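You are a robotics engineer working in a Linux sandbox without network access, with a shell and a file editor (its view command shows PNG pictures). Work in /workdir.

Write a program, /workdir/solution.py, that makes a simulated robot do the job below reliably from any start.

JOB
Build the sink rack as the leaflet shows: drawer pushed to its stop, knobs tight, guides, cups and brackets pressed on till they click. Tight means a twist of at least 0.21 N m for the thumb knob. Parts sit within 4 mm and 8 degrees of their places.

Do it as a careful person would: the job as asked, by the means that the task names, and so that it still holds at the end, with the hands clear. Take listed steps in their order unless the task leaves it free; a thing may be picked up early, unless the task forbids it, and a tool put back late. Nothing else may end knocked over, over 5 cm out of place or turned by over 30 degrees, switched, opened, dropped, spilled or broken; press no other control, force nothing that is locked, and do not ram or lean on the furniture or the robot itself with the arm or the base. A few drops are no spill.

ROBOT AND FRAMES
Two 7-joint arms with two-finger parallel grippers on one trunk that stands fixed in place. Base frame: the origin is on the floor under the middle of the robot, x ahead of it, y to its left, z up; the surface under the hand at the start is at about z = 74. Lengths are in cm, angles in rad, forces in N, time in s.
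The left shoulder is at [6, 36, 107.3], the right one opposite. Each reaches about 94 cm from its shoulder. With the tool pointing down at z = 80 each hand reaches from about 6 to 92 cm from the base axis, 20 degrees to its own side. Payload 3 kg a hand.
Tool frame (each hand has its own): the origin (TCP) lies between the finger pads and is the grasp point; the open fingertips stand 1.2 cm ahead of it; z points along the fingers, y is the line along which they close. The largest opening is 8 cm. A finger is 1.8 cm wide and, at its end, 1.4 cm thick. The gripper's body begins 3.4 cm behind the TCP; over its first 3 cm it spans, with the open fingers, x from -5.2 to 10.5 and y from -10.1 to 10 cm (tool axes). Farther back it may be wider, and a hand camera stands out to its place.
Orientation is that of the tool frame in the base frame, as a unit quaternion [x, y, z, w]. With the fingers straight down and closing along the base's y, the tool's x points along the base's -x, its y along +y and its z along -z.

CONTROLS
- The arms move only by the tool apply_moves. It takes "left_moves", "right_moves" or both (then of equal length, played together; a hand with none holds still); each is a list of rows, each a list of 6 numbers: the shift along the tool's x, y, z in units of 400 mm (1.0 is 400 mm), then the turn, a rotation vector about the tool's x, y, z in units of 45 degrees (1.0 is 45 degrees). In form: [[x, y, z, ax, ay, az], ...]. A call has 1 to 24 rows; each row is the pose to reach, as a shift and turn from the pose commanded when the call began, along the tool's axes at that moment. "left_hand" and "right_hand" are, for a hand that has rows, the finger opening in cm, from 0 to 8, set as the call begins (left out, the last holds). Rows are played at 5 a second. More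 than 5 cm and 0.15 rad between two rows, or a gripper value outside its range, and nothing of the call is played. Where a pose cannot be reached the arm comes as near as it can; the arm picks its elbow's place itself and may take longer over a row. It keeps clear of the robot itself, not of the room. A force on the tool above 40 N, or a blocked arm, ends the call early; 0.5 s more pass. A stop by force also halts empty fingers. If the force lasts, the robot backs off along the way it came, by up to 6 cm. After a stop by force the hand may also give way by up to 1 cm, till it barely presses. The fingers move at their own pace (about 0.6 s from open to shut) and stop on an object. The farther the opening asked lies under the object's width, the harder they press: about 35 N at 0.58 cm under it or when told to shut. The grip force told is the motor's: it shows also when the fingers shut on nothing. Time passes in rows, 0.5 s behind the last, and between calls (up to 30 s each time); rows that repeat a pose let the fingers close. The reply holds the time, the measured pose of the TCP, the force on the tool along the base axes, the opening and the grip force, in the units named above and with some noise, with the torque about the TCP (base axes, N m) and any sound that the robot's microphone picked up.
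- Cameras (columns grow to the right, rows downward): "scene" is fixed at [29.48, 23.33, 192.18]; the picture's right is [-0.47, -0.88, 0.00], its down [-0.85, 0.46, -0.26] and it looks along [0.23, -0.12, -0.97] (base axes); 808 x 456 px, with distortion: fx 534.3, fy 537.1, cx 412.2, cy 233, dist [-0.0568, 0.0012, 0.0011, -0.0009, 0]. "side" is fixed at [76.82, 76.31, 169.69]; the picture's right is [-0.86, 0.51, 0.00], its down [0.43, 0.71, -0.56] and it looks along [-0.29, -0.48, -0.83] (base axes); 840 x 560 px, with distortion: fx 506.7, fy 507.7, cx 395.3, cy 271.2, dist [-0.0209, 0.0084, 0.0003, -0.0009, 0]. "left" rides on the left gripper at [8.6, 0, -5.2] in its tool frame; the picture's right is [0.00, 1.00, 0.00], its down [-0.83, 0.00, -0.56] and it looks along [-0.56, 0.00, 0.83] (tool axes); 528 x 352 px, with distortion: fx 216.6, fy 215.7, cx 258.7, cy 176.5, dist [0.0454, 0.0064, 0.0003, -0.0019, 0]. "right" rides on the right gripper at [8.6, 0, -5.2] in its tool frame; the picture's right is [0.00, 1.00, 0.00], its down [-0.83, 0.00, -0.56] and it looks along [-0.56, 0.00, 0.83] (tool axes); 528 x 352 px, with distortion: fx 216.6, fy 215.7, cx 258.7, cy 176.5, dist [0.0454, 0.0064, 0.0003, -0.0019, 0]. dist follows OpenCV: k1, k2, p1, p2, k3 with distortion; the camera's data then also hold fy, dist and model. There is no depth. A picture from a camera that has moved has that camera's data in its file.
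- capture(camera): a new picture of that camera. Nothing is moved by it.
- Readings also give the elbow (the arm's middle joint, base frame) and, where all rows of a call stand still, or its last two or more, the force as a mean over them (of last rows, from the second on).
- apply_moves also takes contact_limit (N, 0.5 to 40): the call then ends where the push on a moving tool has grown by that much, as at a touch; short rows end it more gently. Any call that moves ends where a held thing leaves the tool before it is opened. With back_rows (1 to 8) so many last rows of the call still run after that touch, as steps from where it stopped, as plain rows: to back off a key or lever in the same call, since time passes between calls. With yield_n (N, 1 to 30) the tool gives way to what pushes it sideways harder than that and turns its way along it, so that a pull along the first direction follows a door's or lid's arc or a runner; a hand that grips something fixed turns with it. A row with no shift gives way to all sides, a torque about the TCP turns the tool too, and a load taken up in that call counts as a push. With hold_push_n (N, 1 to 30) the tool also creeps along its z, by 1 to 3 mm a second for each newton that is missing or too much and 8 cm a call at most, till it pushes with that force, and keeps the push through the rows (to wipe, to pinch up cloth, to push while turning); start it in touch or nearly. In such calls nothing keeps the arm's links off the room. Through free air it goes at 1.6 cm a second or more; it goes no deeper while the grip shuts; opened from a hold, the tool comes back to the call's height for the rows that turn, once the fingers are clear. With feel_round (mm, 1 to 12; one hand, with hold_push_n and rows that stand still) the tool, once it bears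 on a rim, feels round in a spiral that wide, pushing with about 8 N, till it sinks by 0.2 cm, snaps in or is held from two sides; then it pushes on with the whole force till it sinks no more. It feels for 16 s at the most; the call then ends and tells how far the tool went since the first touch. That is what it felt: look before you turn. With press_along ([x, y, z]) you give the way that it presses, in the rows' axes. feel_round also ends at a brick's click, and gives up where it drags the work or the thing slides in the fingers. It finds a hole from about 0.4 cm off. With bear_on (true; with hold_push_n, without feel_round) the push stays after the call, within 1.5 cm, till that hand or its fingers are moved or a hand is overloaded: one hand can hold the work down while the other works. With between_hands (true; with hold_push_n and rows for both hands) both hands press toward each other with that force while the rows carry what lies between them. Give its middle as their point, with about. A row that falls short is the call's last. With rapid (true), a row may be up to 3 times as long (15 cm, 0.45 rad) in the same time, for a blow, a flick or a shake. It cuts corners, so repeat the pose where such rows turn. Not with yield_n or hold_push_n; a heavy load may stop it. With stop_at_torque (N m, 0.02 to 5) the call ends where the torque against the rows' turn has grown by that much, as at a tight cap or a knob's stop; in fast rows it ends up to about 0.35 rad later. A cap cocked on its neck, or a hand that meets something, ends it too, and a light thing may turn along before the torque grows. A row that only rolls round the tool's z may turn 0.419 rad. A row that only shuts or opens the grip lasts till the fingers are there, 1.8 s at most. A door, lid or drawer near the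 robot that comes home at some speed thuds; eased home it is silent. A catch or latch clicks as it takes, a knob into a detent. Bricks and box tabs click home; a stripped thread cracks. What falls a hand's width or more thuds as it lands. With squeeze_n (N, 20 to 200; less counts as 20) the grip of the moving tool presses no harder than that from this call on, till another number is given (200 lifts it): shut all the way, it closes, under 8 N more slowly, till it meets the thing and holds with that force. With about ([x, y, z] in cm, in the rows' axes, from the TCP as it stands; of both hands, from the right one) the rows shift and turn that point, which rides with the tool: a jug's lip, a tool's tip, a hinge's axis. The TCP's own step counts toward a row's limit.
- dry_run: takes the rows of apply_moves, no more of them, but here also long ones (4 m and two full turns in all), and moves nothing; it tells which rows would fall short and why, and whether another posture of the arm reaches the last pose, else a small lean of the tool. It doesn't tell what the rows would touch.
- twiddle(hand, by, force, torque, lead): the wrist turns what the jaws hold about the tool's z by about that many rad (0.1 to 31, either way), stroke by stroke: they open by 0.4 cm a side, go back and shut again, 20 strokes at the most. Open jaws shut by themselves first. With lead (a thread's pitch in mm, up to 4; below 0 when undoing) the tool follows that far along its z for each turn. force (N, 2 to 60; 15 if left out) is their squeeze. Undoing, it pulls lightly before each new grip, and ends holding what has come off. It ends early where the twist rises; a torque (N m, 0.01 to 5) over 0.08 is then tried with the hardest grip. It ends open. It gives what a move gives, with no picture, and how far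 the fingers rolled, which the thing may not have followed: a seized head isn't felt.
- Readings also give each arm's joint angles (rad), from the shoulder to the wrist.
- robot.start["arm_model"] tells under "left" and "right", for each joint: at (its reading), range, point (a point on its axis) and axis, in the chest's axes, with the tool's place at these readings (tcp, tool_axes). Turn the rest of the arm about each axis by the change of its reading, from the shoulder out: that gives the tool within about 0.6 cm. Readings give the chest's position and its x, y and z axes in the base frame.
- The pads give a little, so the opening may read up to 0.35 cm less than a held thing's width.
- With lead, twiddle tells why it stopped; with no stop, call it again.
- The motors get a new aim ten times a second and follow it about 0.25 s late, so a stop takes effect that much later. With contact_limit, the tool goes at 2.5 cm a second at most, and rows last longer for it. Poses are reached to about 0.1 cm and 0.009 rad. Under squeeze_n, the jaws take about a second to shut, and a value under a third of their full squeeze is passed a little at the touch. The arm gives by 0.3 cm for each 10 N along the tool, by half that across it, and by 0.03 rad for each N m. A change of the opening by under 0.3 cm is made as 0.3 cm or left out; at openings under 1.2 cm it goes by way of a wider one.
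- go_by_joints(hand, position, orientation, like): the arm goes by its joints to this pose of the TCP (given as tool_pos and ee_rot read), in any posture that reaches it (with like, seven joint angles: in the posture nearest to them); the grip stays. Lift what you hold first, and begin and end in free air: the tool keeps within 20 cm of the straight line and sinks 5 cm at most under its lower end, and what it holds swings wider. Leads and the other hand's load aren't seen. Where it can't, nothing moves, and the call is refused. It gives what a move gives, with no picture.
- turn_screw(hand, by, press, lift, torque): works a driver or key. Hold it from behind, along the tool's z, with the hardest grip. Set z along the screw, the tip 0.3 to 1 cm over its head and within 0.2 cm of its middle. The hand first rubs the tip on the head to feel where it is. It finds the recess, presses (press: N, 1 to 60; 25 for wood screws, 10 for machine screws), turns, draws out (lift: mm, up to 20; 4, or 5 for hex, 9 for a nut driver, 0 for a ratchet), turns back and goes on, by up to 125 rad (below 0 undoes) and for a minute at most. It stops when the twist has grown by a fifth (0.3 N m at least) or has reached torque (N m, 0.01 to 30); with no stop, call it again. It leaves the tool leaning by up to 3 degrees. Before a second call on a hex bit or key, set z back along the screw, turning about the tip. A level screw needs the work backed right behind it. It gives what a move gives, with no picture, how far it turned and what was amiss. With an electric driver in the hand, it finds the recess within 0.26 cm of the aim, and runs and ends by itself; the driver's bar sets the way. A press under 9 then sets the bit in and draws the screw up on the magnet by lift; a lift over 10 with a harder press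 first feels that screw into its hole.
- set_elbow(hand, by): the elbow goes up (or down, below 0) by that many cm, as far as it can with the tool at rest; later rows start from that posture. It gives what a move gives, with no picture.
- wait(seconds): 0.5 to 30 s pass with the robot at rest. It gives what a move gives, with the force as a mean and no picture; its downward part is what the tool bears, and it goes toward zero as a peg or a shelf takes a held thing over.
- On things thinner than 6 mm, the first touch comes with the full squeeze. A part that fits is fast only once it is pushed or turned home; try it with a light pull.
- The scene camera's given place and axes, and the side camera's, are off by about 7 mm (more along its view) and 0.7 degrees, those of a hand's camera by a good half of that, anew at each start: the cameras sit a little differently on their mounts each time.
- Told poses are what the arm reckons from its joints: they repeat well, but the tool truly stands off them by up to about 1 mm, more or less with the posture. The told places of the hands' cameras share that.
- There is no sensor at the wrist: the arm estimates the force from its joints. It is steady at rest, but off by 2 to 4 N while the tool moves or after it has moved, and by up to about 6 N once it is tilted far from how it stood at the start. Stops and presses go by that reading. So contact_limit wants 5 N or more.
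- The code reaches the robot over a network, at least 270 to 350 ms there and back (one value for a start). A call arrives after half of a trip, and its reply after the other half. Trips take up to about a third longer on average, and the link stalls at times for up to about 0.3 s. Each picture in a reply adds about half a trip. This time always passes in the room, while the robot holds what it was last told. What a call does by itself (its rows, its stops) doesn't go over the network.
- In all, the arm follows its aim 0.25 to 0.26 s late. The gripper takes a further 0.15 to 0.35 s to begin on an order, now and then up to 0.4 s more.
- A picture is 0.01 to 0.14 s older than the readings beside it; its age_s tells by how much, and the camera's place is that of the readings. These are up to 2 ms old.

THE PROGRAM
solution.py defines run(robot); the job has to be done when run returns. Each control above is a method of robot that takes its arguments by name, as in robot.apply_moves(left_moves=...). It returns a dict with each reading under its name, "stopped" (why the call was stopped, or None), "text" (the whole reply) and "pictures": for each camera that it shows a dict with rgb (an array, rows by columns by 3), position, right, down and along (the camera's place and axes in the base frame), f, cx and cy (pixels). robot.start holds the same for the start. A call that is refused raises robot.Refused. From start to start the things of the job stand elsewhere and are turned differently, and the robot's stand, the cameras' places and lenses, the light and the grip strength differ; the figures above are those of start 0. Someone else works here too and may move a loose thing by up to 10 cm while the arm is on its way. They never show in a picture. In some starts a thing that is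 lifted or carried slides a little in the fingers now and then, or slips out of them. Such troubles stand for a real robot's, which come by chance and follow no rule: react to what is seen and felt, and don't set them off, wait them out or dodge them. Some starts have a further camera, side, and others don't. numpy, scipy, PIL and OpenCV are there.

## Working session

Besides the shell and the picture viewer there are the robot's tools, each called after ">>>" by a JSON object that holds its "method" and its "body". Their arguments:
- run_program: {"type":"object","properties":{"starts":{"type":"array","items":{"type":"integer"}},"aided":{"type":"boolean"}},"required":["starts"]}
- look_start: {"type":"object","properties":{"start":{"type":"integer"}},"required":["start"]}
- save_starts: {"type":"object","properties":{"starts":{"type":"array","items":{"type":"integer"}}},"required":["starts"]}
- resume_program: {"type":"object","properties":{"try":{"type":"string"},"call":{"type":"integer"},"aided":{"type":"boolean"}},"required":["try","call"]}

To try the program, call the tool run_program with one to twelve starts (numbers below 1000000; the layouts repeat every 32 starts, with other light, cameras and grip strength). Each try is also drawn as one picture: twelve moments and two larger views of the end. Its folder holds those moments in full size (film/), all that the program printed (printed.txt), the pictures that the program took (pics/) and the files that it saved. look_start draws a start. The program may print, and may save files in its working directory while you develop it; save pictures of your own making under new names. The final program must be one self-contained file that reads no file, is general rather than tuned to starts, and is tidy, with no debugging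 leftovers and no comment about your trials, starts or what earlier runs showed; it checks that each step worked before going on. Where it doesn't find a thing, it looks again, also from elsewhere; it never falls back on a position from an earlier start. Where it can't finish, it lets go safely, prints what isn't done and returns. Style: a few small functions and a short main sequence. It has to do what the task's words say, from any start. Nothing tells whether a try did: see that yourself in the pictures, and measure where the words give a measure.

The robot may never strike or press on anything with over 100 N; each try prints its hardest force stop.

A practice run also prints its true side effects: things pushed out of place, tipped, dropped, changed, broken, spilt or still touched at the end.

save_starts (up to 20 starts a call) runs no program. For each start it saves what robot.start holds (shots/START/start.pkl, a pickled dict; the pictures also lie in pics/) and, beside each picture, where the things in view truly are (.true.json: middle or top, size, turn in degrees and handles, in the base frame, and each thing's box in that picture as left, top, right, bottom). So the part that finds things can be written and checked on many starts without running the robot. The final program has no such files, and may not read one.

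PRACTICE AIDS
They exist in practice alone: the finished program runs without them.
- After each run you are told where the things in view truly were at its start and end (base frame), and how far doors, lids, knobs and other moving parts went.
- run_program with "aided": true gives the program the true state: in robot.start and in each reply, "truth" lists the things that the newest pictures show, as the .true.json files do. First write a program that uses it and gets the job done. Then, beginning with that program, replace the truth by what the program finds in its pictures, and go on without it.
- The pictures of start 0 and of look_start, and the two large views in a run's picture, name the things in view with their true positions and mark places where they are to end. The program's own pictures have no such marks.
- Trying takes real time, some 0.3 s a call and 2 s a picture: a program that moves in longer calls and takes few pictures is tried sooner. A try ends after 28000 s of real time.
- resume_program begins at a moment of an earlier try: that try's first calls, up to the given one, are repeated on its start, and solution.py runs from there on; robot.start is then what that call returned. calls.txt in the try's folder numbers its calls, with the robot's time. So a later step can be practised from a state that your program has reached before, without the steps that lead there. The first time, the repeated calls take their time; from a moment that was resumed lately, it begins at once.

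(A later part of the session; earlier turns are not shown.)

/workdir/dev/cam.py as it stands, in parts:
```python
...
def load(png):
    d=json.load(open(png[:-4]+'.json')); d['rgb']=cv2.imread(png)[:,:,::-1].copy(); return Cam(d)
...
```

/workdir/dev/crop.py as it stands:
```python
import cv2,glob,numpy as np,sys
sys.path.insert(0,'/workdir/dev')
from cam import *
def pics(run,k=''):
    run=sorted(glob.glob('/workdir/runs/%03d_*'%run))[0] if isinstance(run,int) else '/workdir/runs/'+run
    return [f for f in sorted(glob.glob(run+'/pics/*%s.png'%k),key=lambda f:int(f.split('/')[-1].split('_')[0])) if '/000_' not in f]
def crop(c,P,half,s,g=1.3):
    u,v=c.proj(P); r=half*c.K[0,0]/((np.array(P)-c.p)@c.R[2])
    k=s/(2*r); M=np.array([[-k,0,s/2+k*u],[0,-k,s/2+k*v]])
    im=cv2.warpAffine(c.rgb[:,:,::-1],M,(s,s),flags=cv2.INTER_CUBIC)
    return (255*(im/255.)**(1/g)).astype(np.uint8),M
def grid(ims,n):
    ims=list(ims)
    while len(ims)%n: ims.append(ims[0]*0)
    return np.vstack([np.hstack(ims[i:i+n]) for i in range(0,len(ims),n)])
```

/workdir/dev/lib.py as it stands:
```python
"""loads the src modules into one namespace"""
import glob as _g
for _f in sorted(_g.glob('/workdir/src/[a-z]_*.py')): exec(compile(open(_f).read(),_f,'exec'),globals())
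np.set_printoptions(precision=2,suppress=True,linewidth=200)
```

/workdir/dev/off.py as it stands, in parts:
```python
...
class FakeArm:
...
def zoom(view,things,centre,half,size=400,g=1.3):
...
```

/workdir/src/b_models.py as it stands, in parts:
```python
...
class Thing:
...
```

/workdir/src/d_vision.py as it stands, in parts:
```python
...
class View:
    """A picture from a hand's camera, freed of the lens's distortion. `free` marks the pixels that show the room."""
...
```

```bash
cd /workdir; for s in 5 13 26 31; do echo == $s; cut -c1-110 runs/012_start$s/log.txt | grep -v "^ *[0-9]* *\(post\|base\|drawer\|shelf\)"; done
```

```text
== 5
  49    cup [ 54. -12.  78.] 0.87 0.56
  49    cup [ 63. -56.  78.] 0.86 0.5
  83 right 5 0.57 [-0.13  0.   -0.3  -0.08  0.58  0.41] [70.75 -4.14 76.06]
 110 left 5 0.47 [-0.37  0.13 -0.41 -0.37 -0.19  0.1 ] [70.71 -4.05 76.12]
 110    cup [ 63. -56.  78.] 0.91 0.61
 121 inspect cup [ 63.2 -56.4  76.4] 2 0.56 [0.1 1.5]
 121    cup [ 54. -12.  78.] 0.83 0.57
 135 inspect cup [ 53.9 -12.8  76.4] 2 0.58 [0.1 0.9]
 135    rod [ 60. -41.  76.] 0.63 0.52
 143 inspect rod [ 60.5 -39.5  75.6] 2 0.62 [0.3 2.3]
 143    bracket [ 97. -33.  76.] 0.5 0.32
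 148 inspect bracket [ 96.4 -33.2  75.2] 1 0.28 [  2.  174.9]
 148    bracket [ 89. -28.  76.] 0.49 0.54
 156 inspect bracket [ 89.6 -28.8  75. ] 2 0.71 [ 0.5 40.5]
 156    bracket [ 53. -44.  76.] 0.37 0.34
 164 inspect bracket [ 52.6 -44.8  75.6] 2 0.29 [  2.3 158.1]
 164    bracket [108. -47.  76.] 0.23 0.18
 164    bracket [110. -39.  76.] 0.22 0.16
 164    bracket [102. -37.  76.] 0.19 0.19
 164    bracket [110. -42.  76.] 0.19 0.15
 164    knob [52. 29. 76.] 0.66 0.58
 177 inspect knob [52.9 28.4 75.9] 2 0.54 [ 0.1 16.2]
 177    knob [54. -4. 76.] 0.57 0.57
 185 inspect knob [53.5 -2.6 75.4] 2 0.6 [ 0.2 12.3]
 185    knob [72. 45. 76.] 0.57 0.55
 198 inspect knob [71.2 45.6 75.4] 2 0.57 [0.2 2.2]
 198    knob [61. 41. 76.] 0.48 0.56
 206 inspect knob [59.8 41.4 75.3] 2 0.59 [0.1 2.4]
 206    guide [ 81. -46.  76.] 0.68 0.5
 216 inspect guide [ 81.2 -45.7  75.5] 2 0.47 [  2.  124.6]
 216    guide [ 52. -37.  76.] 0.54 0.63
 224 inspect guide [ 52.  -37.4  74.6] 2 0.54 [0.1 3.1]
 224 ['bracket'] 24
== 13
  56    cup [ 48. -16.  78.] 0.87 0.53
  56    cup [ 70. -42.  78.] 0.87 0.58
  90 right 5 0.58 [-0.03 -0.13 -0.56 -0.24 -0.36  0.12] [58.31  5.34 76.  ]
 129 left 5 0.58 [ 0.27  0.31 -0.51 -0.24  0.28 -0.9 ] [58.26  5.37 76.16]
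 129    cup [ 70. -42.  78.] 0.89 0.64
 140 inspect cup [ 69.3 -41.9  76.3] 2 0.58 [0.1 1.4]
 140    cup [ 48. -16.  78.] 0.87 0.56
 157 inspect cup [ 47.6 -16.8  76.9] 2 0.6 [0.2 2. ]
 157    rod [41. 46. 76.] 0.23 0.2
 157    rod [41. 10. 76.] 0.15 0.08
 157    bracket [ 42. -11.  76.] 0.71 0.64
 165 inspect bracket [ 42.2 -10.7  75.6] 2 0.75 [0.1 1.2]
 165    bracket [ 74. -23.  76.] 0.57 0.47
 177 inspect bracket [ 72.9 -23.5  75.5] 2 0.64 [ 0.4 32.9]
 177    knob [38. 40. 76.] 0.69 0.51
 186 inspect knob [37.3 39.7 75.6] 2 0.59 [0.1 3.3]
 186    knob [48. 52. 76.] 0.68 0.56
 199 inspect knob [47.9 52.3 75.8] 2 0.63 [0.1 2.1]
 199    knob [40. 10. 76.] 0.56 0.42
 216 inspect knob [40.9  8.9 75.4] 2 0.43 [0.1 2.1]
 216    knob [41. 47. 76.] 0.56 0.45
 231 inspect knob [41.9 47.1 75.8] 2 0.54 [ 0.1 18.6]
 231    guide [ 42. -34.  76.] 0.58 0.56
 241 inspect guide [ 42.9 -31.9  75.1] 2 0.28 [ 2.3 27. ]
 241    guide [ 48. -12.  76.] 0.55 0.39
 249 inspect guide [ 49.7 -10.5  75.7] 2 0.35 [0.1 8.6]
 249    guide [ 60. -10.  76.] 0.49 0.38
 258 inspect guide [ 61.1 -10.8  76.2] 2 0.18 [ 1.7 84.5]
 258    guide [93. 29. 76.] 0.47 0.24
 263 inspect guide [92.6 29.1 75.2] 1 0.28 [ 4.5 36.5]
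 263    guide [ 69. -10.  76.] 0.4 0.34
 271 inspect guide [ 67.7 -10.5  75.3] 2 0.19 [ 1.2 28.8]
 271    guide [103.  68.  76.] 0.32 0.23
 271 inspect guide [102.9  67.8  74.8] 0 0 True
 271    guide [67.  4. 76.] 0.31 0.14
 271    guide [103.  29.  76.] 0.3 0.23
 271 inspect guide [102.9  29.8  75.3] 0 0 True
 271    guide [67.  9. 76.] 0.25 0.12
 271    guide [53. 41. 76.] 0.25 0.16
 271    guide [46. 22. 76.] 0.21 0.22
 283 inspect guide [48.9 23.1 76.1] 2 0.22 [  2.4 173.3]
 283    guide [53. 34. 76.] 0.21 0.19
 283    guide [ 34. -22.  76.] 0.21 0.19
 283    guide [108.  28.  76.] 0.19 0.15
 283 ['rod', 'guide'] 27
== 26
  49    cup [ 59. -25.  78.] 0.64 0.41
  84 right 5 0.56 [ 0.24  0.42  0.32  0.07 -0.25  0.01] [70.45 -2.1  76.07]
 115 left 5 0.49 [-0.22  0.02 -0.24 -0.02  0.28  0.3 ] [70.4 -2.2 76.1]
 115    cup [ 59. -25.  78.] 0.68 0.47
 126 inspect cup [ 58.5 -24.4  76.8] 2 0.41 [0.1 0.7]
 126    cup [ 55. -44.  78.] 0.25 0.19
 126    rod [54.  7. 76.] 0.25 0.15
 126    rod [ 60. -48.  76.] 0.24 0.3
 135 inspect rod [ 60.4 -47.2  77.4] 2 0.12 [ 1.3 12.4]
 135    bracket [ 70. -18.  76.] 0.64 0.57
 153 inspect bracket [ 69.8 -17.9  75.4] 2 0.66 [0.  0.8]
 153    bracket [ 68. -52.  76.] 0.6 0.67
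 162 inspect bracket [ 67.5 -53.   74.9] 2 0.73 [0.1 6.4]
 162    knob [46. 29. 76.] 0.73 0.64
 172 inspect knob [46.  30.3 75.4] 2 0.59 [0.4 9.2]
 172    knob [54.  7. 76.] 0.69 0.58
 180 inspect knob [53.2  7.9 75.4] 2 0.48 [ 0.1 14.7]
 180    knob [66. 50. 76.] 0.69 0.61
 189 inspect knob [65.7 49.8 75.3] 2 0.59 [0.1 2.7]
 189    knob [52. 31. 76.] 0.47 0.59
 201 inspect knob [52.1 30.2 75.8] 2 0.5 [ 0.1 38. ]
 201    guide [79.  1. 76.] 0.61 0.43
 210 inspect guide [79.1  0.8 73.5] 2 0.46 [  5.5 179.8]
 210    guide [ 50. -35.  76.] 0.59 0.49
 218 inspect guide [ 48.8 -34.6  76.1] 2 0.66 [  1.9 180. ]
 218 ['cup', 'rod'] 20
== 31
  49    cup [ 63. -50.  78.] 0.87 0.58
  49    cup [78.  7. 78.] 0.78 0.49
  86 right 5 0.55 [ 0.11 -0.13  0.06  0.33  0.02 -0.27] [62.59  1.74 76.02]
 120 left 5 0.54 [-0.04  0.12 -0.61  0.09  0.05 -0.14] [62.58  1.81 76.02]
 120    cup [79.  7. 78.] 0.91 0.57
 130 inspect cup [78.4  6.6 76.4] 2 0.56 [0.1 1.6]
 130    cup [ 63. -50.  78.] 0.86 0.55
 139 inspect cup [ 63.2 -49.3  76.4] 2 0.53 [0.2 0.5]
 139    rod [ 47. -17.  76.] 0.63 0.39
 147 inspect rod [ 46.2 -17.2  76.4] 2 0.67 [ 0.8 17.7]
 147    bracket [ 66. -37.  76.] 0.75 0.59
 166 inspect bracket [ 66.1 -36.4  75.3] 2 0.67 [0.3 3. ]
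 166    bracket [79. -1. 76.] 0.6 0.72
 180 inspect bracket [79.5 -1.4 74.8] 2 0.72 [0.2 0.9]
 180    knob [50. 51. 76.] 0.66 0.56
 189 inspect knob [48.4 51.  75.4] 2 0.7 [ 0.3 11.9]
 189    knob [46. 37. 76.] 0.61 0.52
 204 inspect knob [45.8 36.2 75.7] 2 0.58 [ 0.2 25.2]
 204    knob [44.  7. 76.] 0.49 0.51
 213 inspect knob [43.5  6.8 75.3] 2 0.61 [0.2 4. ]
 213    knob [47. 28. 76.] 0.26 0.3
 223 inspect knob [46.4 28.8 76.9] 2 0.28 [0.5 8.4]
 223    knob [ 70. -31.  76.] 0.17 0.1
 223    guide [ 77. -39.  76.] 0.61 0.59
 233 inspect guide [ 76.4 -38.2  75.4] 2 0.59 [0.3 3.9]
 233    guide [ 42. -32.  76.] 0.57 0.42
 241 inspect guide [ 42.3 -30.6  74.9] 2 0.65 [ 0.8 17.1]
 241 ['knob'] 21
```

```bash
cd /workdir/dev; cat >> off.py <<'E'
class Run:
    """views and states of a try"""
    def __init__(s,run,start=None):
        s.dir=glob.glob('/workdir/runs/%03d_start%s*'%(run,'' if start is None else start))[0] if start is None else '/workdir/runs/%03d_start%d'%(run,start)
        s.states=[]; f=open(s.dir+'/states.pkl','rb')
        try:
            while 1: s.states.append(pickle.load(f))
        except EOFError: pass
        s.files=[p for p in sorted(glob.glob(s.dir+'/pics/*.png'),key=lambda f:int(f.split('/')[-1].split('_')[0])) if '/000_' not in p][-len(s.states):]
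        s.arms={k:FakeArm(k) for k in('left','right')}; s.arms['left'].other=s.arms['right']; s.arms['right'].other=s.arms['left']
        s.calls=[t['calls'] for t in s.states]; s.clocks=[t['clock'] for t in s.states]
        try: s.end=pickle.load(open(s.dir+'/end.pkl','rb'))
        except Exception: s.end=s.states[-1]
    def view(s,i,fix=None):
        st=s.states[i]
        for k,a in s.arms.items():
            d=st['arms'][k]; a.pose,a.width,a.hold=d['pose'],d['width'],d['hold']; a.load=d['load'] and s.thing(d['load']); a.camera_fix=s.end['arms'][k]['fix']
        d=json.load(open(s.files[i][:-4]+'.json')); d['rgb']=cv2.imread(s.files[i])[:,:,::-1]; v=View(s.arms[st['side']],d); v.i=i; v.clock=st['clock']; return v
    def at(s,t0,t1=None): return [s.view(i) for i,c in enumerate(s.clocks) if t0<=c<=(t1 or t0+1)]
    def before(s,t,n): return [s.view(i) for i in [i for i,c in enumerate(s.clocks) if c<=t+0.6][-n:]]
    def thing(s,p): return Thing(globals()[p[0]],p[1].copy())
    def things(s,i=None): return [s.thing(p) for p in (s.end if i is None else s.states[i])['things']]
def label(im,text): cv2.putText(im,text,(4,14),0,0.5,(0,0,255),1); return im
def save(ims,n,name='a'): cv2.imwrite('/workdir/v/%s.png'%name,grid(ims,n))
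E
cat > t5.py <<'E'
from off import *
ims=[]
for s,t,c in ((5,164,(52.6,-46.1,75)),(5,216,(81.2,-45.5,75.8)),(13,241,(44.5,-29.5,75)),(13,249,(49.8,-10.9,75.8)),(26,126,(58.5,-24.4,76.8)),(26,135,(58.6,-48.1,75.4)),(31,223,(46.9,29.3,76.3)),(31,147,(46.1,-17.1,75.6)),(31,241,(41.7,-30.6,74.5)),(26,218,(48.8,-34.6,75.6))):
    r=Run(12,s); T=r.things()
    for v in r.before(t,2): ims.append(label(zoom(v,T,np.array(c),8 if t in(126,135,147) else 5.5,380),f'{s} {t}'))
save(ims,4)
E
python t5.py
```

```text
(no output)
```

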